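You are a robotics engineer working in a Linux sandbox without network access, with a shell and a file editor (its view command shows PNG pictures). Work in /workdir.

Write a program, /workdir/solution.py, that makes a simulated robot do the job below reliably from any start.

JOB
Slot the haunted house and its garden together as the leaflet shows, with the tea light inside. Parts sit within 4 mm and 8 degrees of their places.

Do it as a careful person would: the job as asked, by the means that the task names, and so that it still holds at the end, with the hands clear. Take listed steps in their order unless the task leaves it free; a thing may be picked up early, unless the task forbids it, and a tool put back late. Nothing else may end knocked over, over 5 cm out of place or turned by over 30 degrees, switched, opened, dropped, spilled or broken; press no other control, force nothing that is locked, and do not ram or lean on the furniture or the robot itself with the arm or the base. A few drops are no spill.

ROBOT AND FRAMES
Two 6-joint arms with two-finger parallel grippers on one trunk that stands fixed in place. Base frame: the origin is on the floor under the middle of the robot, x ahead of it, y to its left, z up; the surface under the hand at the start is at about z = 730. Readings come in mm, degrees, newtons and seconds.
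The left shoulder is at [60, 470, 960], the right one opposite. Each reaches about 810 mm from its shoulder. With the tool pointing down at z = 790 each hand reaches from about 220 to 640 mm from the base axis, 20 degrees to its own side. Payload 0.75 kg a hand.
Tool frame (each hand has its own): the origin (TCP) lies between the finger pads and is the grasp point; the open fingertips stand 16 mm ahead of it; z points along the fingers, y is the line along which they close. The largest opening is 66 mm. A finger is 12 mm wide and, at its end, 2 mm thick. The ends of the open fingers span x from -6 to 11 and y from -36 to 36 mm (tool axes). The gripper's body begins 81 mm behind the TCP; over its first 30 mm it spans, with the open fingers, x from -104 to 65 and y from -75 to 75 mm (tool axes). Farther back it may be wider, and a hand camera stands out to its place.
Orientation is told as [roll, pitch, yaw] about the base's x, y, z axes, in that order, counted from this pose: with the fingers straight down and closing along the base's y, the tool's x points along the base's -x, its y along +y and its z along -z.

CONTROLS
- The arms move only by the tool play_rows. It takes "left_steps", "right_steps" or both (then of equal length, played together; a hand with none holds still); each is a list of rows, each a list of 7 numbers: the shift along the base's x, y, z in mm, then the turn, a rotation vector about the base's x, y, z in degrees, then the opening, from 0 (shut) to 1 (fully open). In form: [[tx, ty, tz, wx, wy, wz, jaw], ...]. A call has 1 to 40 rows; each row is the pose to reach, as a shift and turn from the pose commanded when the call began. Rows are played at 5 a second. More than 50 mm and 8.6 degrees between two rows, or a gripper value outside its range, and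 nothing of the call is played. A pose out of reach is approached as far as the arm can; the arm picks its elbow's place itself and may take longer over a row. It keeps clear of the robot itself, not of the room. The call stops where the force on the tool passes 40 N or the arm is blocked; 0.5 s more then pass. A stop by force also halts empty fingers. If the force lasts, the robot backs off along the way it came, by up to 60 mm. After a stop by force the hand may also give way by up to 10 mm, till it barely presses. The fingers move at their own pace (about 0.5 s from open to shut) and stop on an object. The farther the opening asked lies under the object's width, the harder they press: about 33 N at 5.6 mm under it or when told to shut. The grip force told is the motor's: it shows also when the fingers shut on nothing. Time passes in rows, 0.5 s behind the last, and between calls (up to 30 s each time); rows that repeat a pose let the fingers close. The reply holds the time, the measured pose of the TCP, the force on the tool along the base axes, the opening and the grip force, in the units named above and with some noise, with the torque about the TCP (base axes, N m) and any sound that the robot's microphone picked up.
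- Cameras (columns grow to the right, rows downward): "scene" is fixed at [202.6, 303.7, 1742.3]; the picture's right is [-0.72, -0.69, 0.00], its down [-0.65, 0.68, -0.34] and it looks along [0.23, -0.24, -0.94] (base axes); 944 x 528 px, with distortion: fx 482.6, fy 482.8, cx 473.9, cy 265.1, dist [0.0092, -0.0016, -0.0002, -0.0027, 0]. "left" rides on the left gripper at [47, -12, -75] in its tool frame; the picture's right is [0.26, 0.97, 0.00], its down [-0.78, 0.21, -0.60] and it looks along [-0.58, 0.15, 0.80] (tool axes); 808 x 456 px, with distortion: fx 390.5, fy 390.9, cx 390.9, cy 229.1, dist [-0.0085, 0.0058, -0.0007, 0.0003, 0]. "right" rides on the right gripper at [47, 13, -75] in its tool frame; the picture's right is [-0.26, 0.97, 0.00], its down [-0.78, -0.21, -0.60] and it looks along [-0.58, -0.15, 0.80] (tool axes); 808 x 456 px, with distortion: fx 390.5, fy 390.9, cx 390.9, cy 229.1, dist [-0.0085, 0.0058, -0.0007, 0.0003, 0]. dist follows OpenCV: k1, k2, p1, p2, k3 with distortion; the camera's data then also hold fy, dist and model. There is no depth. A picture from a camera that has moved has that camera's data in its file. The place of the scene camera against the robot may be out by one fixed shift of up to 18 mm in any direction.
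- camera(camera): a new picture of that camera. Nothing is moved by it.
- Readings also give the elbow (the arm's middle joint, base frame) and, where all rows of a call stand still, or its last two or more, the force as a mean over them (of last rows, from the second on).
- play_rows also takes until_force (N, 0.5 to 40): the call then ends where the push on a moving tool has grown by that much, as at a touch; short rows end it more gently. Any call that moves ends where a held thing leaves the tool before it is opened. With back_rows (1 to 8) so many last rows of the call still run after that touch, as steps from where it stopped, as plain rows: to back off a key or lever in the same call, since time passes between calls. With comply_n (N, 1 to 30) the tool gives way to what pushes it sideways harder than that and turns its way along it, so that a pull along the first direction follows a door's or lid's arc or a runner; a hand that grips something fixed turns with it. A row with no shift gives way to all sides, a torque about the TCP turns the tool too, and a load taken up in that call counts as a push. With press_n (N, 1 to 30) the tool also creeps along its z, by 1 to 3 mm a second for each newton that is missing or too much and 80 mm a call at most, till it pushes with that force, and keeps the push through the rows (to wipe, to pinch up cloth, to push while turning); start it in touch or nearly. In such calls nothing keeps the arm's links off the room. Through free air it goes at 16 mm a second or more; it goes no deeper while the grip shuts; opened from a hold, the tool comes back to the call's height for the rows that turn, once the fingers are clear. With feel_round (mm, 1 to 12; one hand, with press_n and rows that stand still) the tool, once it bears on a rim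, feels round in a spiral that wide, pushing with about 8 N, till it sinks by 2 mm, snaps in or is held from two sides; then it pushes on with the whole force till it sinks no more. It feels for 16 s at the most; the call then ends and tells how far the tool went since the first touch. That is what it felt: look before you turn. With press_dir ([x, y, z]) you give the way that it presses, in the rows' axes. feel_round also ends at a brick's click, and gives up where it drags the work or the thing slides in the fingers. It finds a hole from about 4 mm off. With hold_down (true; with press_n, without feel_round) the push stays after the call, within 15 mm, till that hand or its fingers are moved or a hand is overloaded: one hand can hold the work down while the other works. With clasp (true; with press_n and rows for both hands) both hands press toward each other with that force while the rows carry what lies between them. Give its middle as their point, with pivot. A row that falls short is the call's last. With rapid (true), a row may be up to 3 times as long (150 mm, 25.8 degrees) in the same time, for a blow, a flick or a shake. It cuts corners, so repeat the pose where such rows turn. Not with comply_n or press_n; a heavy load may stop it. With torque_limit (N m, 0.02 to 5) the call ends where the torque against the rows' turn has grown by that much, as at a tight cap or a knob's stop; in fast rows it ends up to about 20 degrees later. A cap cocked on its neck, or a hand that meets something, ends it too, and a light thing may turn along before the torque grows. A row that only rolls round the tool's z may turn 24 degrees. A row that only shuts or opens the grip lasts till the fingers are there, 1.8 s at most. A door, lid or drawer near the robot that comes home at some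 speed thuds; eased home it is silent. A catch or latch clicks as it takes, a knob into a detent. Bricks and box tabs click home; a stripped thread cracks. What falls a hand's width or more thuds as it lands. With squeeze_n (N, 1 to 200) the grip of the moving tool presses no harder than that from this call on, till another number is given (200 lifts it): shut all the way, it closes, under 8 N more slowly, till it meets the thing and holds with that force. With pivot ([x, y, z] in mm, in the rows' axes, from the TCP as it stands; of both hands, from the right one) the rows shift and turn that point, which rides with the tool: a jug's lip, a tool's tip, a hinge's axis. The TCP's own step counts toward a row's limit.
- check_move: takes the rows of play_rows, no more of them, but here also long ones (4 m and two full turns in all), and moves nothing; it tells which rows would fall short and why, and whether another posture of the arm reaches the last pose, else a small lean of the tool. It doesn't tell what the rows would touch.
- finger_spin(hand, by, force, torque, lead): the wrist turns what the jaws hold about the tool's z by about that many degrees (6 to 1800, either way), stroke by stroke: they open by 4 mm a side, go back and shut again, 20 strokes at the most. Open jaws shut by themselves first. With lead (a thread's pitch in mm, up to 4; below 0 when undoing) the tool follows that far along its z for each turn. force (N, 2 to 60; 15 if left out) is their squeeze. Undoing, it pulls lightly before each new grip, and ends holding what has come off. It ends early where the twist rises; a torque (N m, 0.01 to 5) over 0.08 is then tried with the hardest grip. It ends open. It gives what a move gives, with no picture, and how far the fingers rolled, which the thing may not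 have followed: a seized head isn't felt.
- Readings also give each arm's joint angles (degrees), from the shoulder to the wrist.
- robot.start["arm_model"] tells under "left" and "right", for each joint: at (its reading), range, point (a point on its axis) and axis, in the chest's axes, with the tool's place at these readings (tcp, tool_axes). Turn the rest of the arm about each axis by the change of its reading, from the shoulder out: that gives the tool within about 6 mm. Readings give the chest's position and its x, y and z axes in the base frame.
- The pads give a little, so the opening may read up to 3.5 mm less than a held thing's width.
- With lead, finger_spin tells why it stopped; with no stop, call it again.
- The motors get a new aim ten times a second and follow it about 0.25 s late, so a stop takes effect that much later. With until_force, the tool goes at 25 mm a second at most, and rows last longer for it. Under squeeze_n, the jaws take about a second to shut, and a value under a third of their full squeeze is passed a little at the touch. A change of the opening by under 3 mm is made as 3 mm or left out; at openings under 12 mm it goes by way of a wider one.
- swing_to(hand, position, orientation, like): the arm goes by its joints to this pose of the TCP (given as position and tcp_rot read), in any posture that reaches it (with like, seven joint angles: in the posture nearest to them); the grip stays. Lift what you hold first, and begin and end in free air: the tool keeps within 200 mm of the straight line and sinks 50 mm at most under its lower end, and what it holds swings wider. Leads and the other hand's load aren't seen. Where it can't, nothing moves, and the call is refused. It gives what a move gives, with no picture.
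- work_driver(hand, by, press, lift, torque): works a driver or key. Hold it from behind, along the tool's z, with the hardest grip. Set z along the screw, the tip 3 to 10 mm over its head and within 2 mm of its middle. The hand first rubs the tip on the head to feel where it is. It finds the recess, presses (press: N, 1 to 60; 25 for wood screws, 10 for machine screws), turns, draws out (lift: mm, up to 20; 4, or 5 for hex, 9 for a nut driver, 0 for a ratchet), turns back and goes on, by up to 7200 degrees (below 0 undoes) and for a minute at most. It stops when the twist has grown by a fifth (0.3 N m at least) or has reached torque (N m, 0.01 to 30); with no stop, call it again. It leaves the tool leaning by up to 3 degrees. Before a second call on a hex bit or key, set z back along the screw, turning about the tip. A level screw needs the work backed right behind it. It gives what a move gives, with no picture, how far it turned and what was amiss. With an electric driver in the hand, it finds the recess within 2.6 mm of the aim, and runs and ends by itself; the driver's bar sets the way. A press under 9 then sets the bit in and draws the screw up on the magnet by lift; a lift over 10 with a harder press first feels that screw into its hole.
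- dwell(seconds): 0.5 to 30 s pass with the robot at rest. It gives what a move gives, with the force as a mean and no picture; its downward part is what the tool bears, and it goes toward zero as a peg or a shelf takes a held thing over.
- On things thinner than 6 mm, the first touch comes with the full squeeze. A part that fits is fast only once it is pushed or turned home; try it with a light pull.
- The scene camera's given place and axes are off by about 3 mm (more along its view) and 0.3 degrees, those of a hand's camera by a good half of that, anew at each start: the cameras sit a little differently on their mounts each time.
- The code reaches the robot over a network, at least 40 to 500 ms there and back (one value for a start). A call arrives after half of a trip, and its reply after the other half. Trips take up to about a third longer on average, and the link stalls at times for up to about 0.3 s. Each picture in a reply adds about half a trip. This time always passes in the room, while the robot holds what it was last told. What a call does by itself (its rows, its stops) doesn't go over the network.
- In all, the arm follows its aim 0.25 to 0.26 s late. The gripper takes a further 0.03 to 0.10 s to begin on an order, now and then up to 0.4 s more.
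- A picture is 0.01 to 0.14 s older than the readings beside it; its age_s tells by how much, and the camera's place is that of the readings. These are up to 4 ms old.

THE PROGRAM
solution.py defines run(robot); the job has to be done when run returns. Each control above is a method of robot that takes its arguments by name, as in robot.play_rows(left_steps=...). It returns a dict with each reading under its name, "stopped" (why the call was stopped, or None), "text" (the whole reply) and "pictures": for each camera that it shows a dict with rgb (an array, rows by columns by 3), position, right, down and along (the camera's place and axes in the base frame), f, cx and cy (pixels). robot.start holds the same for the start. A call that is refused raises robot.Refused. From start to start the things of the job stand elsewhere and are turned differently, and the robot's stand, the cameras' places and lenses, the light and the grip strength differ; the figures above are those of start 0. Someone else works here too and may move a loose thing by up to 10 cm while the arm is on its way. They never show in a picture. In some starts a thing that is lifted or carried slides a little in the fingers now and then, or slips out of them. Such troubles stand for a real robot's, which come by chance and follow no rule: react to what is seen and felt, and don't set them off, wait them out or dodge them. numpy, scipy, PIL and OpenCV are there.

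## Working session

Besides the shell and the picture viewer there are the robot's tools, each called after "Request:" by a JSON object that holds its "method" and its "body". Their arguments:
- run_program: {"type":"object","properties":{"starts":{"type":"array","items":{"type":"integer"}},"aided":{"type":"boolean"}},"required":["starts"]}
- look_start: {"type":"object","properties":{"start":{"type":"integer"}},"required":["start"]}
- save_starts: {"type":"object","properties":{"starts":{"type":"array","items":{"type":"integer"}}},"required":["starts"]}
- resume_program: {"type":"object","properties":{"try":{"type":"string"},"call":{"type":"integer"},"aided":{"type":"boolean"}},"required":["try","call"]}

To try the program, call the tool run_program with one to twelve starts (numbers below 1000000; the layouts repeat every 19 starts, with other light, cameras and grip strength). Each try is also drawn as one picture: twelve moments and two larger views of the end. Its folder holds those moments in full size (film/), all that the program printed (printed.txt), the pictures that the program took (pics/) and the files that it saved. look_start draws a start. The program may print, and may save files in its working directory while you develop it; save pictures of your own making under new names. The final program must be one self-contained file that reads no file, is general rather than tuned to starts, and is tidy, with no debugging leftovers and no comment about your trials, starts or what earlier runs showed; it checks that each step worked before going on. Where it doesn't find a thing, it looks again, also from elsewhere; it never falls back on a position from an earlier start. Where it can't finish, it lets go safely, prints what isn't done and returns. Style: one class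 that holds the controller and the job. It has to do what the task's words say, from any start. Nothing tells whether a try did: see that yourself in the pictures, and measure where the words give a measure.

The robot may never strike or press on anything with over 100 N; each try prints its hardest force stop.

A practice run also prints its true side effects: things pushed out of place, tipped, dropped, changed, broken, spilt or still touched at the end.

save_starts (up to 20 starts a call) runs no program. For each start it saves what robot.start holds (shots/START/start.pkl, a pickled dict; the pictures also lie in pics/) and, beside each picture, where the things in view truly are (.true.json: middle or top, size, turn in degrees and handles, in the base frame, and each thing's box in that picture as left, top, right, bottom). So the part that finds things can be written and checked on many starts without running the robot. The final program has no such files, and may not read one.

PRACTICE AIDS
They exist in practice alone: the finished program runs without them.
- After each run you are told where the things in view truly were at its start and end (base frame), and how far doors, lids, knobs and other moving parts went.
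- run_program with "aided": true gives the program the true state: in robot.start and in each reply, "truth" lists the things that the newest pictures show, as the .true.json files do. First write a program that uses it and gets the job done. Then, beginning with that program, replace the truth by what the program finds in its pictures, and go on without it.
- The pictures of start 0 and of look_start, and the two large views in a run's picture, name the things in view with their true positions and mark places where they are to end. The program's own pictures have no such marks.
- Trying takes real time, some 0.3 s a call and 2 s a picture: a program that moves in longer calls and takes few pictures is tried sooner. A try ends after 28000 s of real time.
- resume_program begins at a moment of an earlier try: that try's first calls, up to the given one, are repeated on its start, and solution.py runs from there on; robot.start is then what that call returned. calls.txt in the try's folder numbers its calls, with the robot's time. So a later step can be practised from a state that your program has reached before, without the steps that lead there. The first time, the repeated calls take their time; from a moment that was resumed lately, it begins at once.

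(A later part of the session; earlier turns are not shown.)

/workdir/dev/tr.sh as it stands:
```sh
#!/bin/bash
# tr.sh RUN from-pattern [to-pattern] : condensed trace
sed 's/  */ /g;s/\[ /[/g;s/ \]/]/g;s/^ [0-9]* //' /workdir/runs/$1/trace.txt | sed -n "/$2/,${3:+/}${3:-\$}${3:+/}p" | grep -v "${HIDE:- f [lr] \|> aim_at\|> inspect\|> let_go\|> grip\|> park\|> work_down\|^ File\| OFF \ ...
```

```bash
cd /workdir; cp -r src src_036; W=200 dev/tr.sh 036_start162 "TASK 13" | head -120
```

```text
c554 TASK 13 pumpkin cpu 178
c554 > set_part pumpkin
c554 > keep_track pumpkin
c557 M215 ok [170] 166/0.89 | pumpkin 96/0.83 [0.8 -0.2 -0.1 -1.8 0.4 -0.2] | rack 70/1.00 [-0.1 1.2 0. -0.1 -0.3 0.2]
c557 > advance pumpkin pumpkin
c557 PLAN pumpkin right handover 17.3 tcp [15. 0. 27.] dir [-0.09 0. -1.]
c560 M216 ok [171] 119/0.90 | pumpkin 57/0.81 [-0.1 0.5 0.5 1.1 0.1 0.1] | rack 62/1.00 [-0.3 -0.2 -0.1 0. 0.3 -0.]
c562 > lift right rack
c564 M217 ok [172] 41/0.91 | rack 41/0.91 [-0.9 -0.2 0.2 -0. 0. -0.3]
c564 > hand_over right
c565 > find_in_hand right
c567 M218 ok [173] 90/0.83 | pumpkin 90/0.83 [-2.2 1.1 2. -0.4 -0.2 1.1]
c570 M219 ok [174] 74/0.84 | pumpkin 74/0.84 [-0.1 0.8 0.3 0.1 -0. -0.6]
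c575 > advance pumpkin pumpkin
c575 PLAN pumpkin left straight 4.4 tcp [-24. -0. 24.] dir [0.87 0. -0.5]
c575 > seat left pumpkin
c576 ODD play_rows {'stopped': 'stopped in row 23 (left hand): the held thing left the tool; the commanded pose is now the measured one', 'heard': 'thud', 'stopped in row 23 (left
c578 ! seat the left arm stopped: stopped in row 23 (left hand): the held thing left the tool; the commanded pose is now the measured one
c578 > recover pumpkin
c584 > keep_track pumpkin
c587 M220 BAD [175] 7/0.06 | pumpkin 7/0.06 [0. 0. 0. -0. 0. 0.]
c587 > find_on_support pumpkin
c589 M221 BAD [176] 3/0.03 | pumpkin 3/0.03 [0. 0. 0. -0. 0. 0.]
c589 > find_on_support pumpkin
c589 > seek pumpkin
c591 M222 ok [177] 1236/0.88 | base 756/0.96 [-0.7 0.5 -0.7 0.2 -0.4 -0.3] | rack 0/0.00 [0. -0. 0. 0. 0. 0.] | rack 111/0.98 [0.1 -0.2 -0.2 -0.1 0.1 -0.1]
c593 M223 ok [178] 1427/0.90 | base 490/0.93 [-0.3 -0.4 0.1 -0.2 0. 0.] | rack 0/0.00 [0. -0. 0. 0. 0. 0.] | rack 242/0.88 [0.3 1.1 -1.3 -0.2 0.3 0.]
c595 M224 ok [179] 1105/0.89 | base 421/0.87 [0.6 0.6 -0.2 0.1 -0.1 0.] | rack 0/0.00 [0. 0. 0. 0. 0. 0.] | rack 234/0.97 [0.3 -0.6 -1. 0.1 -0.2 0.]
c597 M225 ok [180] 999/0.92 | base 641/0.94 [-0.1 -0.5 -0.8 0.2 0.3 0.] | rack 0/0.00 [0. 0. 0. 0. 0. 0.] | rack 63/1.00 [-2. -2.4 0.5 -0. -0. -0.]
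c599 M226 ok [181] 1145/0.97 | base 649/0.99 [-0. 0.5 0.6 -0. -0. -0.1] | rack 23/1.00 [0. -0. 0. 0. -0. -0.1] | rack 28/0.97 [1.2 0.3 -0. 0. -0.1 0.]
c601 M227 ok [182] 1608/0.86 | base 689/0.90 [-0.1 0.1 -0.5 -0.1 0.1 -0.] | rack 125/0.79 [-3.6 -0.2 -1.5 0.4 -0.1 0.1] | rack 117/0.97 [0.1 0.9 2. 0.1 -0.1 0.1]
c603 M228 ok [183] 1572/0.87 | base 548/0.89 [-0.7 -0.5 0.8 0. 0. 0.] | rack 217/0.94 [3.2 -0.1 0.6 -0.1 0.1 -0.2] | rack 203/0.94 [0.5 -0.1 -0.1 0. -0.1 -0.1]
c605 M229 ok [184] 1732/0.89 | base 324/0.92 [-0.1 0.5 -0.2 -0.1 -0.1 -0.1] | rack 40/0.89 [0.5 0. 0.3 0. -0. -0.1] | rack 357/0.98 [0.5 0.1 -0.1 0. 0. 0.]
c607 M230 ok [185] 1432/0.89 | base 324/0.89 [-0.5 -1. -0.4 0. -0.1 0.] | rack 16/0.89 [-0.8 0. -0.4 -0. 0. 0.2] | rack 344/0.96 [-0.5 0.7 -0.5 0. -0. -0.]
c609 M231 ok [186] 1454/0.85 | base 681/0.87 [1.4 0.7 1.3 0. -0. 0.] | rack 63/0.93 [0.9 -0.9 1. 0.1 0. -0.1] | rack 106/1.00 [0.4 -1. 0.5 0.1 -0.1 0.1]
c609 R pumpkin [186] 0.67 [442.9 193.4 753.9 75.8 5.2 -30.3]
c611 M232 BAD [187] 736/0.78 | pumpkin 23/0.19 [0. 0. -0. 0. -0. 0.] | base 323/0.88 [0. 0. 0. 0. -0. 0.]
c611 > find_on_support pumpkin
c611 M233 ok [187] 736/0.78 | base 323/0.88 [-0.2 -0.1 -0.8 -0.1 0.1 0.]
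c611 M234 BAD [187] 27/0.23 | pumpkin 27/0.23 [0. 0. 0. 0. -0. -0.]
c613 M235 BAD [188] 833/0.83 | pumpkin 19/0.17 [0. 0. 0. 0. -0. -0.] | base 392/0.92 [0. -0. 0. -0. -0. 0.]
c613 > find_on_support pumpkin
c613 M236 ok [188] 833/0.83 | base 392/0.92 [0.1 0.1 -0.2 0.1 -0. -0.]
c613 M237 BAD [188] 16/0.13 | pumpkin 16/0.13 [-0. 0. 0. -0. 0. 0.]
c613 R pumpkin [186] 0.28 [438.2 183.2 746.6 7.2 3.3 79.6]
c616 M238 ok [189] 1527/0.89 | base 391/0.87 [-0.7 0.4 1.4 -0.2 0.3 0.1] | rack 424/0.97 [0.8 1.1 -0.1 -0. -0. 0.2] | rack 0/0.00 [0. 0. 0. 0. -0. 0.]
c618 M239 ok [190] 1102/0.91 | base 224/0.93 [1.1 -0.2 -1.1 0.3 -0.3 -0.] | rack 182/0.97 [-0.6 -1.1 0.2 -0.3 -0. -0.] | rack 0/0.00 [0. 0. 0. 0. -0. 0.]
c620 M240 ok [191] 893/0.87 | base 375/0.85 [0.6 0.6 1.1 -0.1 -0. -0.1] | rack 168/0.98 [0.1 -0.3 1. -0.1 0.2 -0.1] | rack 0/0.00 [0. 0. 0. 0. -0. 0.]
c622 M241 ok [192] 711/0.92 | base 527/0.91 [-0.4 -1.6 0.1 0. -0.3 -0.2] | rack 0/0.00 [0. 0. 0. 0. -0. -0.] | rack 91/0.99 [-0.5 -0.2 0.1 -0. 0. 0.1]
c622 R pumpkin [192] 0.75 [445.7 192.3 754.2 75.5 -6.3 -17.6]
c624 M242 BAD [193] 696/0.68 | pumpkin 22/0.16 [0. 0. -0. -0. -0. -0.] | base 312/0.72 [0. -0. 0. 0. 0. 0.]
c624 > find_on_support pumpkin
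c624 M243 ok [193] 696/0.68 | base 312/0.72 [-0.7 1. -1.4 -0.2 0.3 0.2]
c624 M244 BAD [193] 14/0.10 | pumpkin 14/0.10 [0. 0. -0. -0. -0. 0.]
c626 M245 BAD [194] 689/0.76 | pumpkin 28/0.20 [0. 0. -0. -0. -0. 0.] | base 315/0.87 [0. 0. 0. 0. 0. 0.]
c626 > find_on_support pumpkin
c626 M246 ok [194] 689/0.76 | base 315/0.87 [0. -0.2 -0.3 0. 0.1 -0.]
c626 M247 BAD [194] 24/0.18 | pumpkin 24/0.18 [-0. 0. -0. -0. 0. -0.]
c626 R pumpkin [192] 0.28 [438.8 183.3 746.9 12.1 4.1 80.7]
c628 M248 ok [195] 302/0.97 | base 0/0.00 [0. 0. 0. -0. -0. -0.] | rack 0/0.00 [0. -0. 0. 0. -0. -0.] | rack 178/0.98 [-0.3 1.7 -0.6 -0.4 0.2 -0.3]
c630 M249 ok [196] 454/0.94 | base 22/1.00 [-0.8 0. -0.2 0. -0. -0.1] | rack 0/0.00 [0. -0. 0. 0. -0. -0.] | rack 249/0.99 [0.9 -0.2 -0. 0.1 0. 0.]
c633 M250 ok [197] 1309/0.89 | base 174/0.87 [1. 1.3 1.5 0.1 -0. 0.1] | rack 136/0.96 [1. 0.6 -0.3 0.2 -0.1 0.2] | rack 0/0.00 [0. 0. 0. -0. 0. -0.]
c636 M251 ok [198] 78/1.00 | base 0/0.00 [0. 0. 0. 0. -0. 0.] | rack 0/0.00 [0. 0. 0. 0. 0. -0.] | rack 78/1.00 [-0.8 0.2 -0.4 -0. 0. -0.]
c638 M252 BAD [199] 0/0.00 | base 0/0.00 [0. 0. 0. 0. -0. 0.] | rack 0/0.00 [0. 0. 0. 0. 0. -0.] | rack 0/0.00 [0. 0. 0. -0. 0. -0.]
c640 M253 ok [200] 418/0.90 | base 32/0.91 [-1. -0.6 -0.3 0. 0.1 -0.1] | rack 282/0.90 [-0.5 1.7 -0.8 0.1 -0.1 -0.1] | rack 0/0.00 [0. 0. 0. -0. 0. -0.]
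c642 M254 ok [201] 107/0.94 | base 0/0.00 [0. 0. 0. 0. 0. 0.] | rack 107/0.94 [0.3 -0.3 -0.7 0.1 0.3 -0.] | rack 0/0.00 [0. 0. 0. -0. 0. -0.]
c644 M255 BAD [202] 0/0.00 | base 0/0.00 [0. 0. 0. 0. 0. 0.] | rack 0/0.00 [0. 0. 0. -0. -0. 0.] | rack 0/0.00 [0. 0. 0. -0. 0. -0.]
c646 M256 ok [203] 463/0.96 | base 101/0.97 [2. -0.9 -0.8 0.4 0.4 -0.1] | rack 241/0.99 [-1.9 -1.5 -0.8 -0.7 -0.2 0.] | rack 0/0.00 [0. 0. 0. -0. 0. -0.]
c648 M257 ok [204] 106/1.00 | base 0/0.00 [0. 0. 0. 0. -0. 0.] | rack 106/1.00 [0.3 1. 0.7 -0. 0. 0.] | rack 0/0.00 [0. 0. 0. -0. 0. -0.]
c648 R pumpkin [204] 0.25 [560.7 -587.4 751.1 81.9 23. 33.4]
c650 M258 ok [205] 42/1.00 | base 0/0.00 [0. 0. 0. 0. -0. 0.] | rack 42/1.00 [0.2 -0.5 0.1 -0. -0. -0.] | rack 0/0.00 [0. 0. 0. -0. 0. -0.]
c650 R pumpkin [205] 0.30 [577.5 -605. 735.7 78.8 -20.4 -32.5]
c652 M259 BAD [206] 9/1.00 | base 0/0.00 [0. 0. 0. 0. -0. 0.] | rack 9/1.00 [0. 0. 0. 0. -0. 0.] | rack 0/0.00 [0. 0. 0. -0. 0. -0.]
c654 M260 BAD [207] 0/0.00 | base 0/0.00 [0. 0. 0. 0. -0. 0.] | rack 0/0.00 [0. 0. 0. 0. -0. 0.] | rack 0/0.00 [0. 0. 0. -0. 0. -0.]
c654 SEEK pumpkin False [457.3 178.8 749.4 0.3 -0.3 -101.7] normal [-0. 0.01 1.]
c654 ! keep_track the pumpkin is nowhere to be seen
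c654 > recover pumpkin
c658 > keep_track pumpkin
c660 M261 BAD [208] 11/0.11 | pumpkin 11/0.11 [0. 0. 0. -0. 0. 0.]
c660 > find_on_support pumpkin
c662 M262 BAD [209] 13/0.13 | pumpkin 13/0.13 [0. 0. 0. -0. 0. 0.]
c662 > find_on_support pumpkin
c662 > seek pumpkin
c664 M263 ok [210] 1141/0.94 | base 533/0.96 [-0.9 0.7 0. -0.4 -0.5 0.1] | rack 0/0.00 [0. 0. 0. 0. -0. 0.] | rack 253/0.96 [0.7 -0.1 -0.7 0.1 -0.1 0.1]
c666 M264 ok [211] 1106/0.87 | base 565/0.92 [0.2 -0.5 -1.1 0.2 0.1 0.1] | rack 0/0.00 [0. 0. 0. 0. -0. 0.] | rack 43/1.00 [-2. -1.3 0.7 0. 0.1 0.]
c668 M265 ok [212] 1184/0.86 | base 699/0.89 [-0.7 0.4 0.3 -0.3 0.1 -0.1] | rack 0/0.00 [0. 0. 0. 0. -0. 0.] | rack 129/0.95 [1.4 0.7 0.4 0.1 -0.2 0.1]
c671 M266 ok [213] 1083/0.87 | base 408/0.82 [0. -0.1 1.1 0. -0.2 0.] | rack 0/0.00 [0. 0. 0. 0. -0. 0.] | rack 167/0.97 [-0.1 0.4 1.1 -0.1 0.3 -0.1]
c671 R pumpkin [213] 0.28 [436.2 197.8 757.6 98.6 35.9 31.2]
c671 R pumpkin [213] 0.48 [440.4 184.5 742.9 3.8 19.5 61.9]
c673 M267 ok [214] 2268/0.88 | base 585/0.85 [0.4 0.3 0.3 0. -0. 0.] | rack 100/1.00 [-0.1 -0. 2. 0.2 0.1 -0.2] | rack 293/0.97 [0.7 -1. -0.5 -0.2 -0.1 -0.1]
c673 R pumpkin [214] 0.52 [443.4 196.7 757.4 86.1 2.9 -10.7]
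c673 R pumpkin [214] 0.37 [440.6 186.4 745.9 14.5 2.7 77.4]
c675 M268 ok [215] 1064/0.85 | base 227/0.83 [-0.5 -0.4 -0.3 -0. 0.3 0.] | rack 0/0.00 [0. 0. 0. 0. -0. 0.] | rack 343/0.98 [-0. 0.7 -0.3 0. -0.1 0.]
c675 R pumpkin [215] 0.27 [436.1 184.8 747.6 6.1 2.9 82.9]
c677 M269 ok [216] 2000/0.88 | base 663/0.86 [0.8 0.3 0.5 0.1 -0.2 -0.1] | rack 281/0.98 [0.1 0.6 -0.2 0.4 -0.3 0.2] | rack 122/0.98 [-0.6 -0.4 0.6 -0. 0.4 -0.]
c677 R pumpkin [216] 0.44 [437.4 187.2 743.3 8.4 -1.1 76.7]
c679 M270 ok [217] 1825/0.85 | base 575/0.87 [0. -0.4 0.1 -0. -0.1 -0.] | rack 52/0.98 [0.7 0.3 0.4 0. 0. 0.] | rack 216/0.99 [0.9 -0.8 -0.8 0.1 -0.3 0.1]
c679 R pumpkin [217] 0.75 [445.7 194. 755. 79.8 -2.2 -13.1]
c681 M271 BAD [218] 409/0.73 | pumpkin 8/0.06 [0. 0. 0. -0. -0. -0.] | base 321/0.94 [0. 0. -0. 0. -0. 0.]
c681 > find_on_support pumpkin
c681 M272 ok [218] 409/0.73 | base 321/0.94 [-0.4 -0.5 -1. -0. 0. -0.]
c681 M273 BAD [218] 11/0.09 | pumpkin 11/0.09 [-0. 0. 0. -0. -0. 0.]
c683 M274 BAD [219] 784/0.75 | pumpkin 28/0.20 [-0. 0. 0. -0. -0. 0.] | base 325/0.85 [-0. 0. 0. 0. 0. 0.]
c683 > find_on_support pumpkin
c683 M275 ok [219] 784/0.75 | base 325/0.85 [0.3 0.5 0.3 -0.1 0.1 0.]
c683 M276 BAD [219] 29/0.21 | pumpkin 29/0.21 [-0. -0. -0. 0. 0. 0.]
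c683 R pumpkin [217] 0.27 [441.5 183.7 745.2 11.3 3.3 80.3]
c685 M277 ok [220] 806/0.91 | base 118/0.98 [-0.5 0.3 -0.2 0. -0.1 -0.] | rack 0/0.00 [0. 0. 0. -0. 0. 0.] | rack 399/0.94 [-0.4 0.7 -0.4 0. -0.2 -0.]
c687 M278 ok [221] 1397/0.92 | base 473/0.95 [1. -0.4 0.9 -0. 0. -0.] | rack 280/0.99 [-0.4 -1.8 -1.2 -0. -0.1 0.1] | rack 184/0.99 [-0.6 -0.6 1.4 0.1 0.3 0.1]
c689 M279 ok [222] 1591/0.89 | base 224/0.82 [-0.6 1.2 -0.2 0.1 -0.1 0.] | rack 209/0.99 [0.7 1. 0.2 0. 0.2 0.] | rack 0/0.00 [0. 0. 0. 0. 0. 0.]
c692 M280 ok [223] 656/0.91 | base 171/0.93 [-1.8 -0.5 0.4 0. 0.2 0.1] | rack 286/0.93 [-0.4 2. -0.8 0.4 -0. -0.] | rack 0/0.00 [0. 0. 0. 0. 0. 0.]
c694 M281 ok [224] 1006/0.85 | base 411/0.83 [1.8 -0.5 -0.3 -0. -0.2 0.1] | rack 0/0.00 [0. 0. 0. 0. -0. -0.] | rack 193/0.99 [-0.1 0.3 -0.2 0.1 0.1 -0.]
c696 M282 ok [225] 573/0.93 | base 83/1.00 [-1.2 0.5 -1.3 0.1 0. -0.1] | rack 0/0.00 [0. 0. 0. 0. -0. -0.] | rack 238/1.00 [0.7 1.2 -1.2 0. -0.4 -0.1]
c698 M283 ok [226] 350/0.97 | base 136/0.99 [0.4 0. 0.7 -0.1 -0.1 -0.1] | rack 26/0.96 [-0.3 0.1 -0.2 -0. 0. 0.1] | rack 91/1.00 [-0.5 0.1 0.8 0. -0. 0.1]
c700 M284 ok [227] 196/0.96 | base 0/0.00 [0. 0. 0. 0. -0. -0.] | rack 0/0.00 [0. 0. 0. 0. 0. 0.] | rack 158/1.00 [0.1 -0.1 -1.1 -0.1 0.1 -0.1]
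c702 M285 ok [228] 366/0.97 | base 107/0.96 [-1.4 -0.9 2.4 -0.2 0.5 0.2] | rack 257/0.98 [0.4 0.7 0.3 -0.1 0.1 -0.1] | rack 0/0.00 [0. -0. 0. 0. 0. -0.]
c704 M286 ok [229] 630/0.95 | base 135/0.94 [2.9 0.4 -0.7 0.1 0.4 -0.2] | rack 328/0.98 [-0.3 -3.9 -0.7 -0.2 -0.1 -0.1] | rack 0/0.00 [0. -0. 0. 0. 0. -0.]
c706 M287 ok [230] 56/0.78 | base 0/0.00 [0. 0. 0. -0. 0. 0.] | rack 0/0.00 [0. 0. 0. -0. 0. -0.] | rack 56/0.78 [-0.2 0. 0. -0. 0. -0.1]
c708 M288 ok [231] 398/0.99 | base 56/0.97 [0.6 0.1 0. 0. 0. 0.1] | rack 288/0.99 [0.3 -0.6 0.1 -0.1 -0. 0.1] | rack 0/0.00 [0. -0. 0. 0. 0. 0.]
c710 M289 ok [232] 78/0.97 | base 0/0.00 [0. 0. 0. -0. 0. -0.] | rack 0/0.00 [0. -0. 0. 0. -0. 0.] | rack 78/0.97 [0.1 0.4 -0.4 0.1 0.1 0.1]
```

```bash
cd /workdir; cat src/h_job.py
```

```text
    # ---- keeping track of things

    def find_drift(self, views, thing):
        """Sees how far the set roof has slid along its ridge, with what is on it, or how far a
        set card that is to be crossed leans in its slot."""
        if thing.parent and thing.parent.name == "roof":
            thing = thing.parent
        if self.is_set(thing) and thing.name in DRIFTS:
            rest, rated = self.base.local, []
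            seat = inverse(rest) @ self.like_turn(thing, self.goal_of(TASK_OF[thing.name]))
            drifts = [moved(count * np.array(DRIFTS[thing.name])) for count in range(-3, 4)]
            for guess in [thing.local, *seat @ drifts]:
                self.base.local, thing.local = rest, guess
                result = self.measure(views, [thing])
                rated.append((agreement(result)[0] if result else 0, self.base.local, thing.local))
            _, self.base.local, thing.local = max(rated, key=by_figure)

    def find_on_support(self, views, thing):
        """Whether a thing that has shifted a little on its support is found by itself."""
        support, rest = thing.parent, thing.local
        if not (support and self.measure(views, [], [support], 24)):
            return False
        attach(thing, None)
        result = self.measure(views, [thing], search=24, free=[(thing, FALLEN_PLAY)])
        attach(thing, support)
        if not (result and agreement(result)[1] > 0.7):
            thing.local = rest
        return thing.local is not rest

    def inspect(self, thing):
        """Whether a thing is about where it is thought to be; looks twice if need be."""
        arm = self.idle_arm(world(thing)[:3, 3])
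        anchors = [thing.parent] if self.is_set(thing) else []
        for _ in range(2):
            self.aim_at(arm, thing, anchors)
            views = [self.look(arm)]
            self.find_drift(views, thing)
            if self.measure(views, [thing], search=24) or self.find_on_support(views, thing):
                return True
        return False

    def is_set(self, thing):
        return thing.parent is not None and root_of(thing) is self.base

    def seek(self, thing, reach):
        """Looks for a thing that stands by itself: round where it was, then farther out."""
        was, kind, rests = thing.local, thing.kind, thing.kind.rests
        centre = np.r_[middle_of(thing)[:2], self.mat]
        for view in itertools.chain(self.views_round(centre), self.survey_views(centre, reach)):
            searches = [(rests + kind.falls, self.mat - 3)]
            if thing.name not in BOARDS:
                self.measure([view], [], self.slabs())
                nearest = min(self.slabs(), key=lambda board: length(board.local[:3, 3] - centre))
                searches += [(rests + kind.falls, nearest.local[2, 3])]
            if is_card(thing):
                upright = shift(-thing.home[:3, 3]) @ thing.home
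                searches += [([(upright, kind.key)], thing.home[2, 3])]
            for search in searches:
                if self.spot(thing, view, *search):
                    attach(thing, self.board_under(thing) if is_card(thing) else None)
                    if self.inspect(thing):
                        return True
                thing.parent, thing.local = None, was
        return False

    def keep_track(self, thing):
        """Makes sure where a thing is. It may have been moved with its board, or by itself."""
        if self.inspect(thing):
            return
        board = root_of(thing)
        if board is not thing and (self.inspect(board) or self.seek(board, 160)):
            if self.inspect(thing):
                return
        loosen(thing)
        if not self.seek(thing, np.inf):
            raise RuntimeError(f"the {thing.name} is nowhere to be seen")

    def anchor_of(self, part, task):
        """What a part has to be placed against: its guide till it has entered, or its support."""
        guided = task.guide and not self.has_entered(part, task)
        return self.named(task.guide if guided else task.on)

    def square_up(self, arm):
        """Puts the model of a held card flat between the pads, where the card can only be."""
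        pose = inverse(PADS) @ self.in_hand(arm)
        tilt = np.degrees(np.cross(pose[:3, 1], np.sign(pose[1, 1]) * Y))
        arm.held.local = moved((0, 0, 0, *tilt)) @ pose
        arm.held.local[1, 3] = 0
        arm.grip.local = PADS @ shift(np.median(arm.midlines or 0) * Y)

    def watch(self, arm, task):
        """Places a held part against its support, with both cameras."""
        part, anchor = arm.held, self.anchor_of(arm.held, task)
        if is_card(part):
            self.square_up(arm)
        for search, strict in ((16, True), (30, True), (16, False)):
            views = [self.look(arm), self.look(arm.other)]
            for name in task.crosses or [task.on]:
                self.find_drift(views, self.named(name))
            if self.measure(views, [part, anchor], [self.named(task.guide or task.on)], search,
                            strict=strict):
                return
            self.aim_at(arm.other, part, [anchor])
        raise RuntimeError(f"the {part.name} isn't seen over the {anchor.name}")

    def find_in_hand(self, arm, then=None):
        """Sees with the other camera how a part lies in the fingers; it may have swivelled."""
        part, pose = arm.held, arm.held.local
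        for swivels in ([0], sorted(range(-90, 91, 15), key=abs)):
            self.aim_at(arm.other, part, then=then)
            view = self.look(arm.other)
            for part.local in turn(Y, np.array(swivels)) @ pose:
                if self.measure([view], [part], (), 30, [(part, LOOSE_PLAY), self.freedom(part)]):
                    return
            part.local = pose
        raise RuntimeError(f"the {part.name} isn't seen in the {arm.side} hand")

    def like_turn(self, part, goal):
        """Of a goal's turns in which a part looks alike, the one nearest to the part's."""
        goals = goal @ part.kind.turns
        return goals[length(step_of(inverse(goals) @ world(part))[:, 3:]).argmin()]

    def offset_from(self, part, goal):
        return step_of(inverse(self.like_turn(part, goal)) @ world(part))

    def has_entered(self, part, task):
        offset = self.offset_from(part, self.goal_of(task))
        room = 5 + offset[2] / 30 * bool(task.guide) + 5 * (task.name == "roof")
        return (offset[2] < task.depth - min(3.5, 0.4 * task.depth) and length(offset[:2]) < room
                and length(offset[3:]) < 15)

    def slide_of(self, task):
        """How far the roof stands from its place along the ridge, where that matters to a task."""
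        place = inverse(world(self.base)) @ world(self.named("roof"))
        return task.slides * (place - TASK_OF["roof"].place)[1, 3]

    def sits_in_place(self, part, task):
        """Whether a part is well within its bounds, both on its support and over the base. A card
        counts by its foot, as it is free to lean in its slot."""
        point = 0 * Z if is_card(part) else part.shape.middle
        for goal in (self.goal_of(task), self.ideal_of(task)):
            offset = self.offset_from(part, goal)
            miss = max(length(carry(moved(offset), point) - point), length(offset[:3]))
            spin = offset[3:5] if part.name == "tea light" else offset[3:]
            if miss > 3.5 or offset[2] > 2.5 or length(spin) > 6:
                return False
        return abs(self.slide_of(task)) < 3

    # ---- taking hold, and letting go

    def way_out(self, arm, hand, obstacles):
        """A pose near a given one that has more room, and a free straight way from it: up or
        back if it can be, else aslant."""
        back, aside = -hand[:3, 2], hand[:3, 0]
        ways = unit([Z, Z + 1.01 * back, back, Z + 0.7 * aside, Z - 0.7 * aside])
        lengths, dislikes = np.arange(6, 80, 6), np.array([0, 0, 0, 3, 3])[:, None]
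        poses = (shift(ways[:, None] * lengths[:, None]) @ hand).reshape(-1, 4, 4)
        gaps = gaps_between(gripper(round(arm.width)), poses, obstacles, 14)
        gaps = np.where(joint_room(joints_for(arm.side, poses)) > -4, gaps, -99).reshape(5, -1)
        least = np.minimum.accumulate(gaps, axis=1)
        worth = gaps + 5 * np.sqrt(np.clip(least + 1, 0, 9)) + 3 * np.minimum(1, least)
        return poses[(worth - lengths / 20 - dislikes).argmax()]

    def grip(self, arm, part, style, hold):
        """Closes the fingers on a part, with the hand at a pose in the part's frame."""
        giver = self.holder_of(part)
        self.misses.append(world(part) @ hold)
        self.set_opening(arm, style.opening)
        obstacles = self.obstacles(None) + (self.bodies(giver) if giver else [])
        above = inverse(world(part)) @ shift(7 * style.pinch * Z) @ world(part) @ hold
        stand_off = inverse(world(part)) @ self.way_out(arm, world(part) @ above, obstacles)
        self.travel(arm, joints_for(arm.side, world(part) @ stand_off))
        free = [(part, GIVEN_PLAY)] if giver else None
        if not self.measure([self.look(arm)], [], [part], 24, free) and not giver:
            raise RuntimeError(f"the {part.name} isn't where it was")
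        poses = between(world(part) @ stand_off, world(part) @ above,
                        (0, 0, 0.1, 0.25, 0.4, 0.55, 0.7, 0.8, 0.9, 0.96, 1))
        if style.pinch:
            self.trace(arm, np.vstack([poses, straddling(world(part) @ hold, style)]), True)
            self.glide(arm, shift(-0.7 * Z) @ world(arm.hand), touching=True)
        else:
            self.trace(arm, poses)
        arm.opening, arm.style = 0, style
        self.send(arm, [arm.command], squeeze_n=style.squeeze)
        if not self.holds_on(arm) or arm.width > style.opening - 1.5:
            self.let_go(arm, style.opening)
            raise RuntimeError(f"the {arm.side} hand missed the {part.name}")

    def holds_on(self, arm):
        return arm.width > max(0.8, arm.style.width - 7)

    def carry_off(self, arm, part, grasp):
        self.tries, self.misses = collections.Counter(), []
        arm.held, arm.grip.local = part, PADS
        part.parent, part.local = arm.grip, inverse(grasp @ PADS)

    def let_go(self, arm, opening):
        """Eases off, opens the fingers and draws them clear."""
        self.glide(arm, world(arm.hand), touching=True)
        arm.held = None
        self.set_opening(arm, opening)
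        obstacles = self.obstacles(None) + self.bodies(arm.other)
        self.glide(arm, self.way_out(arm, world(arm.hand), obstacles), 3)

    def stays_put(self, arm, board):
        """Whether a board is seen to lie level, rather than to hang on the part taken from it."""
        rest = board.local
        seen = self.measure([self.look(arm)], [], [board]) or self.inspect(board)
        change = step_of(inverse(rest) @ board.local)
        if change[2] > 7 or length(change[3:5]) > 2.5:
            board.local, seen = rest, False
        return seen

    def lift(self, arm, board):
        """Lifts a gripped part; a card is rocked as it rises, lest its board come along."""
        part, hand = arm.held, world(arm.hand)
        rises = np.r_[0, 0, 0, 0, np.linspace(0.3, 13, 22), 17, 22, 27, LIFT]
        beat, size = np.arange(len(rises)) * np.pi / 3, (rises < 11) * is_card(part)
        rocking = turn(Z, 1.2 * size * np.sin(beat)) @ turn(X, size * np.sin(0.6 * beat))
        poses = shift(rises[:, None] * Z) @ world(part) @ rocking @ inverse(self.in_hand(arm))
        self.trace(arm, poses, True)
        if board and not self.stays_put(arm, board):
            self.glide(arm, hand, 2, True)
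            attach(part, board)
            self.let_go(arm, arm.style.opening)
            raise RuntimeError(f"the {board.name} came along with the {part.name}")

    def drag(self, board, goal):
        """Slides the base by its rim, or a rack by one of its cards."""
        self.keep_track(board)
        handles = [board] if board is self.base else [t for t in self.things if t.parent is board]
        motion, options = goal @ inverse(board.local), []
        for handle in handles:
            for start in self.starts(handle)[:2]:
                holds = start.twists @ start.style.grasps
                hands = world(handle) @ holds
                costs = (start.costs + awkwardness(start.arm.side, motion @ hands, LIFT)
                         + (hands[:, 2, 3] - self.mat) / 20
                         + length(hands[:, :2, 3] - board.local[:2, 3]) / 50)
                options.append((costs.min(), start.arm, handle, holds[costs.argmin()]))
        cost, arm, handle, hold = min(options, key=by_figure)
        if not np.isfinite(cost):
            raise RuntimeError(f"no hand can slide the {board.name}")
        self.grip(arm, handle, handle.kind.styles[0], hold)
        aim = world(arm.hand)
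        for _ in range(2):
            start, rest = world(arm.hand), goal[:3, 3] - board.local[:3, 3]
            swing = (heading(goal[:2, 0]) - heading(board.local[:2, 0]) + 180) % 360 - 180
            if length(rest[:2]) < 5 and abs(swing) < 3:
                break
            aim = sliding(rest, swing, board.local) @ aim
            self.glide(arm, aim, 2.5, True)
            swung = heading((world(arm.hand) @ inverse(start))[:2, 0])
            board.local = sliding((world(arm.hand) - start)[:3, 3], swung, start) @ board.local
            if not self.measure([self.look(arm)], [], [board], 24):
                break
        self.let_go(arm, arm.style.opening)
        for thing in [board] + self.loose_parts():
            if gaps_between(board.shape, board.local[None], [thing])[0] < 3:
                self.keep_track(thing)

    def hand_over(self, giver, posture, take):
        taker, part = giver.other, giver.held
        self.travel(giver, posture)
        self.find_in_hand(giver, joints_for(taker.side, world(part) @ take @ BACKED_OFF))
        self.grip(taker, part, part.kind.styles[0], take)
        self.carry_off(taker, part, take)
        self.let_go(giver, giver.style.opening)

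    # ---- setting a part

    def carry_through(self, arm, goal, poses):
        """Takes a held part through poses over a goal; tells where from there its foot ends."""
        self.trace(arm, goal @ poses @ inverse(self.in_hand(arm)), True)
        foot = arm.held.shape.cloud[:, 2].min() * Z
        return carry(inverse(goal) @ world(arm.held), foot) - foot

    def nest(self, arm, rim, attempt):
        """Works the held block's foot into its hole, by the handiest corner or by the next one.
        Tells whether it has sunk."""
        part, obstacles = arm.held, self.obstacles(arm.held) + self.bodies(arm.other)

        def cost(corner):
            poses = rim @ nesting(part.kind.toe, corner)[(6, 19), :]
            hands = poses @ inverse(self.in_hand(arm))
            gap = min(gaps_between(gripper(round(arm.width)), hands, obstacles, 10).min(),
                      7 + gaps_between(part.shape, poses[:1], obstacles, 10)[0])
< truncated lines 288-298 >
        beat, descent = np.arange(1, 17), shift(np.outer(np.arange(9, -5, -1), Z))
        sway = shift(np.outer(2.5 * np.sin(beat * np.pi / 4), X) - np.outer(4 + beat / 5, Z))
        for count in range(1, pecks + 1):
            aim = shift(arm.aim)
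            lead = between(inverse(rim) @ world(arm.held), aim @ shift(10 * Z), np.arange(1, 7) / 6)
            landing = self.carry_through(arm, rim, np.vstack([lead, aim @ descent]))
            if landing[2] < -2.2 or self.carry_through(arm, rim, aim @ sway)[2] < -2.2:
                return True
            wanted = self.random.normal(0, min(1, (count + attempt) / 4), 3)
            arm.aim = np.clip(arm.aim + 0.7 * (wanted - landing) * (1, 1, 0), -5, 5)
        return False

    def route(self, part, task, rises):
        """The poses of a part at some heights on its way in, in the frame of its goal. It follows
        the lean of the cards that it crosses."""
        goal, lean = self.like_turn(part, self.goal_of(task)), np.zeros(6)
        for name in task.crosses:
            other = self.named(name)
            drift = world(other) @ inverse(self.like_turn(other, self.goal_of(TASK_OF[name])))
            lean += step_of(inverse(goal) @ drift @ goal) / len(task.crosses)
        lean = moved(np.clip(lean, -GUIDE_PLAY, GUIDE_PLAY))
        hug = world(self.base)[:3, :3] @ task.hug @ goal[:3, :3]
        return (between(np.eye(4), lean, np.clip(2.5 * rises / task.depth, 0, 1))
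                @ shift(np.outer(rises, Z) + np.outer(np.clip((50 - rises) / 20, 0, 1), hug)))

    def wiggle(self, arm, goal, task, radius):
        """Eases a stuck part off, and presses it on again while it circles."""
        rise, ease = (inverse(goal) @ world(arm.held))[2, 3], min(3, task.depth / 4)
        stages = [(0, 0), (-ease, 0), (-ease, radius / 2), (4, radius), (4, radius), (4, 0)]
        sinks, sways = staged(stages, (0, 3, 6, 16, 31, 36)).T
        circling = turn(Z, 30 * np.arange(len(sways)))[:, :3, 0] * sways[:, None]
        self.carry_through(arm, goal, shift(circling) @ self.route(arm.held, task, rise - sinks))

    def work_down(self, arm, goal, task):
        """Lowers the held part in short stretches for as long as it sinks. On the long way down a
        guide, each stretch corrects the arm's aim for the next."""
        rise = end = (inverse(goal) @ world(arm.held))[2, 3]
        while -2 < end > rise - 7:
            end = max(rise - 11, -3)
            poses = self.route(arm.held, task, np.linspace(rise - 1, end, 11))
            miss = self.carry_through(arm, goal, shift(arm.aim) @ poses) - poses[-1, :3, 3]
            rise = poses[-1, 2, 3] + miss[2]
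            if task.guide:
                arm.aim = np.clip(arm.aim - 0.35 * miss * (1, 1, 0), -2, 2)
        arm.aim = 0 * Z

    def true_up(self, arm, task):
        """Slides the roof along its ridge, by itself or by the part in its chimney."""
        aim, ridge = shift(0.5 * Z) @ world(arm.hand), world(self.base)[:3, 1]
        end = world(arm.held)[:3, 3] @ ridge - self.slide_of(task)
        for _ in range(5):
            miss = world(arm.held)[:3, 3] @ ridge - end
            if abs(miss) < 0.5:
                return
            aim = shift(-miss * ridge) @ aim
            self.glide(arm, aim, 1, True)

    def press_on(self, arm, task, twist, attempt):
        """Takes a held part as far into its place as it will go."""
        part = arm.held
        goal = self.like_turn(part, self.goal_of(task) @ (twist if part.kind.toe else np.eye(4)))
        if self.has_entered(part, task):
            if attempt:
                self.wiggle(arm, goal, task, min(1.5 + attempt, 4.5) * (0.6 if task.slides else 1))
        elif part.kind.toe:
            rim = self.goal_of(task) @ twist @ shift(task.depth * Z)
            if not (self.peck(arm, rim, attempt, 2 if task.slides else 5) if is_card(part)
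                    else self.nest(arm, rim, attempt)):
                return
        else:
            rises = np.r_[np.arange(self.offset_from(part, goal)[2] - task.depth, 0, 6), 8, 8, 6, 4]
            self.carry_through(arm, goal, self.route(part, task, task.depth + rises))
        self.work_down(arm, goal, task)

    def seat(self, arm, task):
        """Brings a held part over its place and works it home, while the other hand watches."""
        part, home, grasp, arm.aim = arm.held, False, inverse(self.in_hand(arm)), 0 * Z
        twist = self.holds(part, self.goal_of(task), self.as_held(arm), task)[arm.side].twists[0]
        if not self.has_entered(part, task):
            hover = shift((task.depth + HOVER) * Z) @ self.goal_of(task) @ twist
            self.travel(arm, joints_for(arm.side, hover @ grasp))
        self.aim_at(arm.other, part, [self.anchor_of(part, task)])
        self.watch(arm, task)
        for attempt in range(7):
            before = self.offset_from(part, self.goal_of(task))[2]
            if home:
                self.true_up(arm, task)
            else:
                self.press_on(arm, task, twist, attempt)
            self.glide(arm, world(arm.hand), touching=True)
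            self.watch(arm, task)
            rise = self.offset_from(part, self.goal_of(task))[2]
            bound = 4 if home else 2.2 + attempt / 6 if abs(rise - before) < 0.8 else 1.2
            home = self.has_entered(part, task) and rise < bound
            if home and abs(self.slide_of(task)) < (1.6 if attempt < 3 else 2.5):
                arm.midlines += [arm.grip.local[1, 3]] * is_card(part)
                return
            swivel = length(step_of(grasp @ self.in_hand(arm))[3:])
            if swivel > 20 and not self.has_entered(part, task) or swivel > 12 and rise > 15:
                break
        raise RuntimeError(f"the {part.name} doesn't go home")

    def stand_down(self, arm, task):
        """Stands a held solid on a level top, to wait there."""
        part, spot = arm.held, self.goal_of(task)
        spot = spot @ self.holds(part, spot, self.as_held(arm), task)[arm.side].twists[0]
        self.travel(arm, joints_for(arm.side, shift(HOVER * Z) @ spot @ inverse(self.in_hand(arm))))
        self.find_in_hand(arm)
        self.carry_through(arm, spot, shift(np.outer(np.linspace(HOVER, -5, 12), Z)))
        self.release(arm, None)

    def release(self, arm, support):
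        """Lets a part go on a support, which rights itself if the hand had pushed it askew."""
        part = arm.held
        attach(part, support)
        part.play = SLOTTED_PLAY if support else LOOSE_PLAY
        openings = (arm.style.opening, (arm.style.opening + arm.style.snug) // 2)
        roomy = [opening for opening in openings
                 if crowding(world(arm.hand)[None], LIFT, opening, self.obstacles(part))[0] < 1.5]
        self.let_go(arm, max(roomy + [arm.style.snug]))
        if support and self.is_set(support):
            support.local = at(*support.local[:3, 3], heading(support.local[:2, 0]))
        if not self.measure([self.look(arm.other)], [part]):
            self.keep_track(part)

    def make_room(self, part, task, cost):
        """Slides a rack if that makes a part in it or behind it much easier to fetch."""
        rack = min(self.racks(), key=lambda rack: length((world(part) - rack.local)[:3, 3]))
        if (min(start.costs.min() for start in self.starts(part)) > 5 + 5 * lies_flat(part)
                and any(thing.parent is rack and not lies_flat(thing) for thing in self.things)):
            pose = self.best_rack_pose(rack, part, task, cost)
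            if pose is not None:
                self.drag(rack, pose)
                return True
        return False

    def advance(self, part, task):
        """Does the next thing that brings a part nearer to its place."""
        plan, holder = self.plan(part, task), self.holder_of(part)
        if not holder and self.make_room(part, task, plan.cost):
            return
        if not np.isfinite(plan.cost):
            if not holder:
                self.place_base()
            raise RuntimeError(f"no grasp takes the {part.name} to its place")
        arm, style = plan.start.arm, plan.start.style
        if not holder:
            board, grasp = part.parent, style.grasps[plan.index]
            self.grip(arm, part, style, plan.start.twists[plan.index] @ grasp)
            self.carry_off(arm, part, grasp)
            if not (plan.way == "straight" and self.has_entered(part, task)):
                self.lift(arm, None if style.pinch else board)
        self.tries[plan.way] += 1
        if plan.way == "handover":
            self.hand_over(arm, plan.posture, plan.take)
        elif plan.task.depth:
            self.seat(arm, plan.task)
            self.release(arm, self.named(plan.task.on))
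        else:
            self.stand_down(arm, plan.task)

    def recover(self, task):
        """After a mishap: draws the hands clear, and sees what they still hold."""
        for arm in self.arms:
            part = arm.held
            if part and not self.holds_on(arm):
                loosen(part)
                low = carry(part.local, part.shape.cloud)[:, 2].min()
                arm.held, part.local = None, shift((self.mat + 2 - low) * Z) @ part.local
            if not arm.held:
                self.let_go(arm, max(arm.opening, min(FULL_OPENING, round(arm.width) + 16)))
        for arm in filter(lambda arm: arm.held, self.arms):
            low = carry(world(arm.held), arm.held.shape.cloud)[:, 2].min()
            rise = np.clip(self.goal_of(task)[2, 3] + task.depth + LIFT - low, 1, task.depth + LIFT)
            self.glide(arm, shift(rise * Z) @ world(arm.hand), 3, True)
            self.take_command(arm)
            self.find_in_hand(arm)
            self.keep_track(self.named(task.guide or task.on))

    def persist(self, action, task):
        """Repeats an action till it tells that it is done, and recovers from mishaps on the way.
        It gives up if the part that the task builds on has left its place."""
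        shaken, earlier = False, TASK_OF.get(task.guide or task.on)
        for _ in range(12):
            try:
                if shaken:
                    self.recover(task)
                shaken = False
                if earlier and not self.has_entered(self.named(earlier.name), earlier):
                    break
                if action():
                    return
            except Exception as mishap:
                print(f"At the {task.name}: {mishap}.")
                shaken = True
        raise RuntimeError(f"the {task.name} doesn't get to its place")

    def set_part(self, task):
        """Does one step. Of two like parts it takes the outer one, unless one is there already."""
        free = [thing for thing in self.things
                if thing.name == task.name and thing not in self.set_parts.values()]
        part = max(free, key=lambda thing: (self.has_entered(thing, task), abs(world(thing)[1, 3])))

        def is_home():
            return not self.holder_of(part) and self.sits_in_place(part, task)

        def go_on():
            if not self.holder_of(part):
                self.keep_track(part)
            if not is_home():
                self.advance(part, task)
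            return is_home()

        self.persist(go_on, task)
        attach(part, self.named(task.on))
        self.set_parts[task.number] = part

    def place_base(self):
        """Slides the base to where the arms reach its slots well, and again if it fell short."""
        for _ in range(3):
            pose = self.best_base_pose()
            if pose is None:
                break
            self.drag(self.base, pose)
        return True

    def check_work(self):
        """Looks the set parts over from both sides, and strikes off those that have shifted. The
        walls can't have while the roof is on them."""
        views = []
        for arm in self.arms:
            self.aim_at(arm, self.base)
            views.append(self.look(arm))
            self.park(arm)
        self.find_drift(views, self.named("roof"))
        for task in (task for task in LEAFLET[:0:-1] if task.number in self.set_parts):
            part = self.set_parts[task.number]
            seen = (self.measure(views, [part], search=0) and self.sits_in_place(part, task)
                    or self.inspect(part))
            if not (seen and self.sits_in_place(part, task)):
                del self.set_parts[task.number]
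            if seen and task.name == "roof" and self.has_entered(part, task):
                break
        return True

    def get_ready(self):
        if not self.things:
            for arm in self.arms:
                self.take_command(arm)
            self.find_base()
        if self.mat is None:
            self.calibrate()
        self.survey()
        return True

    def assemble(self):
        """Goes through the leaflet's open steps and checks the work, in up to three rounds."""
        for _ in range(3):
            try:
                for task in self.open_tasks():
                    if len(self.set_parts) == 1:
                        self.persist(self.place_base, task)
                    self.set_part(task)
            except RuntimeError as mishap:
                print(f"Looking the work over: {mishap}.")
                for arm in filter(lambda arm: arm.held, self.arms):
                    self.put_down(arm)
            self.persist(self.check_work, LEAFLET[-1])
            if not self.open_tasks():
                return

    def put_down(self, arm):
        """Lays a held part on the mat, where there is room."""
        part, hand = arm.held, world(arm.hand)
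        low = min(carry(world(part), part.shape.cloud)[:, 2].min(), hand[2, 3] - FINGERTIP)
        steps = grid(range(280, 520, 20), range(-400, 401, 20), [self.mat + LIFT])
        steps -= (*hand[:2, 3], low)
        spots = shift(steps - LIFT * Z) @ world(part)
        room = gaps_between(part.shape, spots, self.others(part), 100)
        joints = joints_for(arm.side, shift(steps[np.argsort(length(steps) / 20 - room)]) @ hand)
        joints = joints[joint_room(joints) > 0]
        self.travel(arm, *joints[self.clearance(arm, joints, self.obstacles(part)) > LIFT - 8][:5])
        self.glide(arm, shift((1 - LIFT) * Z) @ world(arm.hand), 3, True)
        loosen(part)
        self.let_go(arm, arm.style.opening)

    def run(self):
        try:
            self.persist(self.get_ready, LEAFLET[0])
            self.assemble()
        except RuntimeError as mishap:
            print(f"Stopping: {mishap}.")
        for arm in self.arms:
            try:
                if arm.held:
                    self.put_down(arm)
                self.park(arm)
            except Exception as mishap:
                print(f"The {arm.side} hand isn't clear: {mishap}.")
        undone = ", ".join(task.name for task in self.open_tasks())
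        print(f"Not done: {undone}." if undone else "All parts are in their places.")


def run(robot):
    HouseBuilder(robot).run()
```

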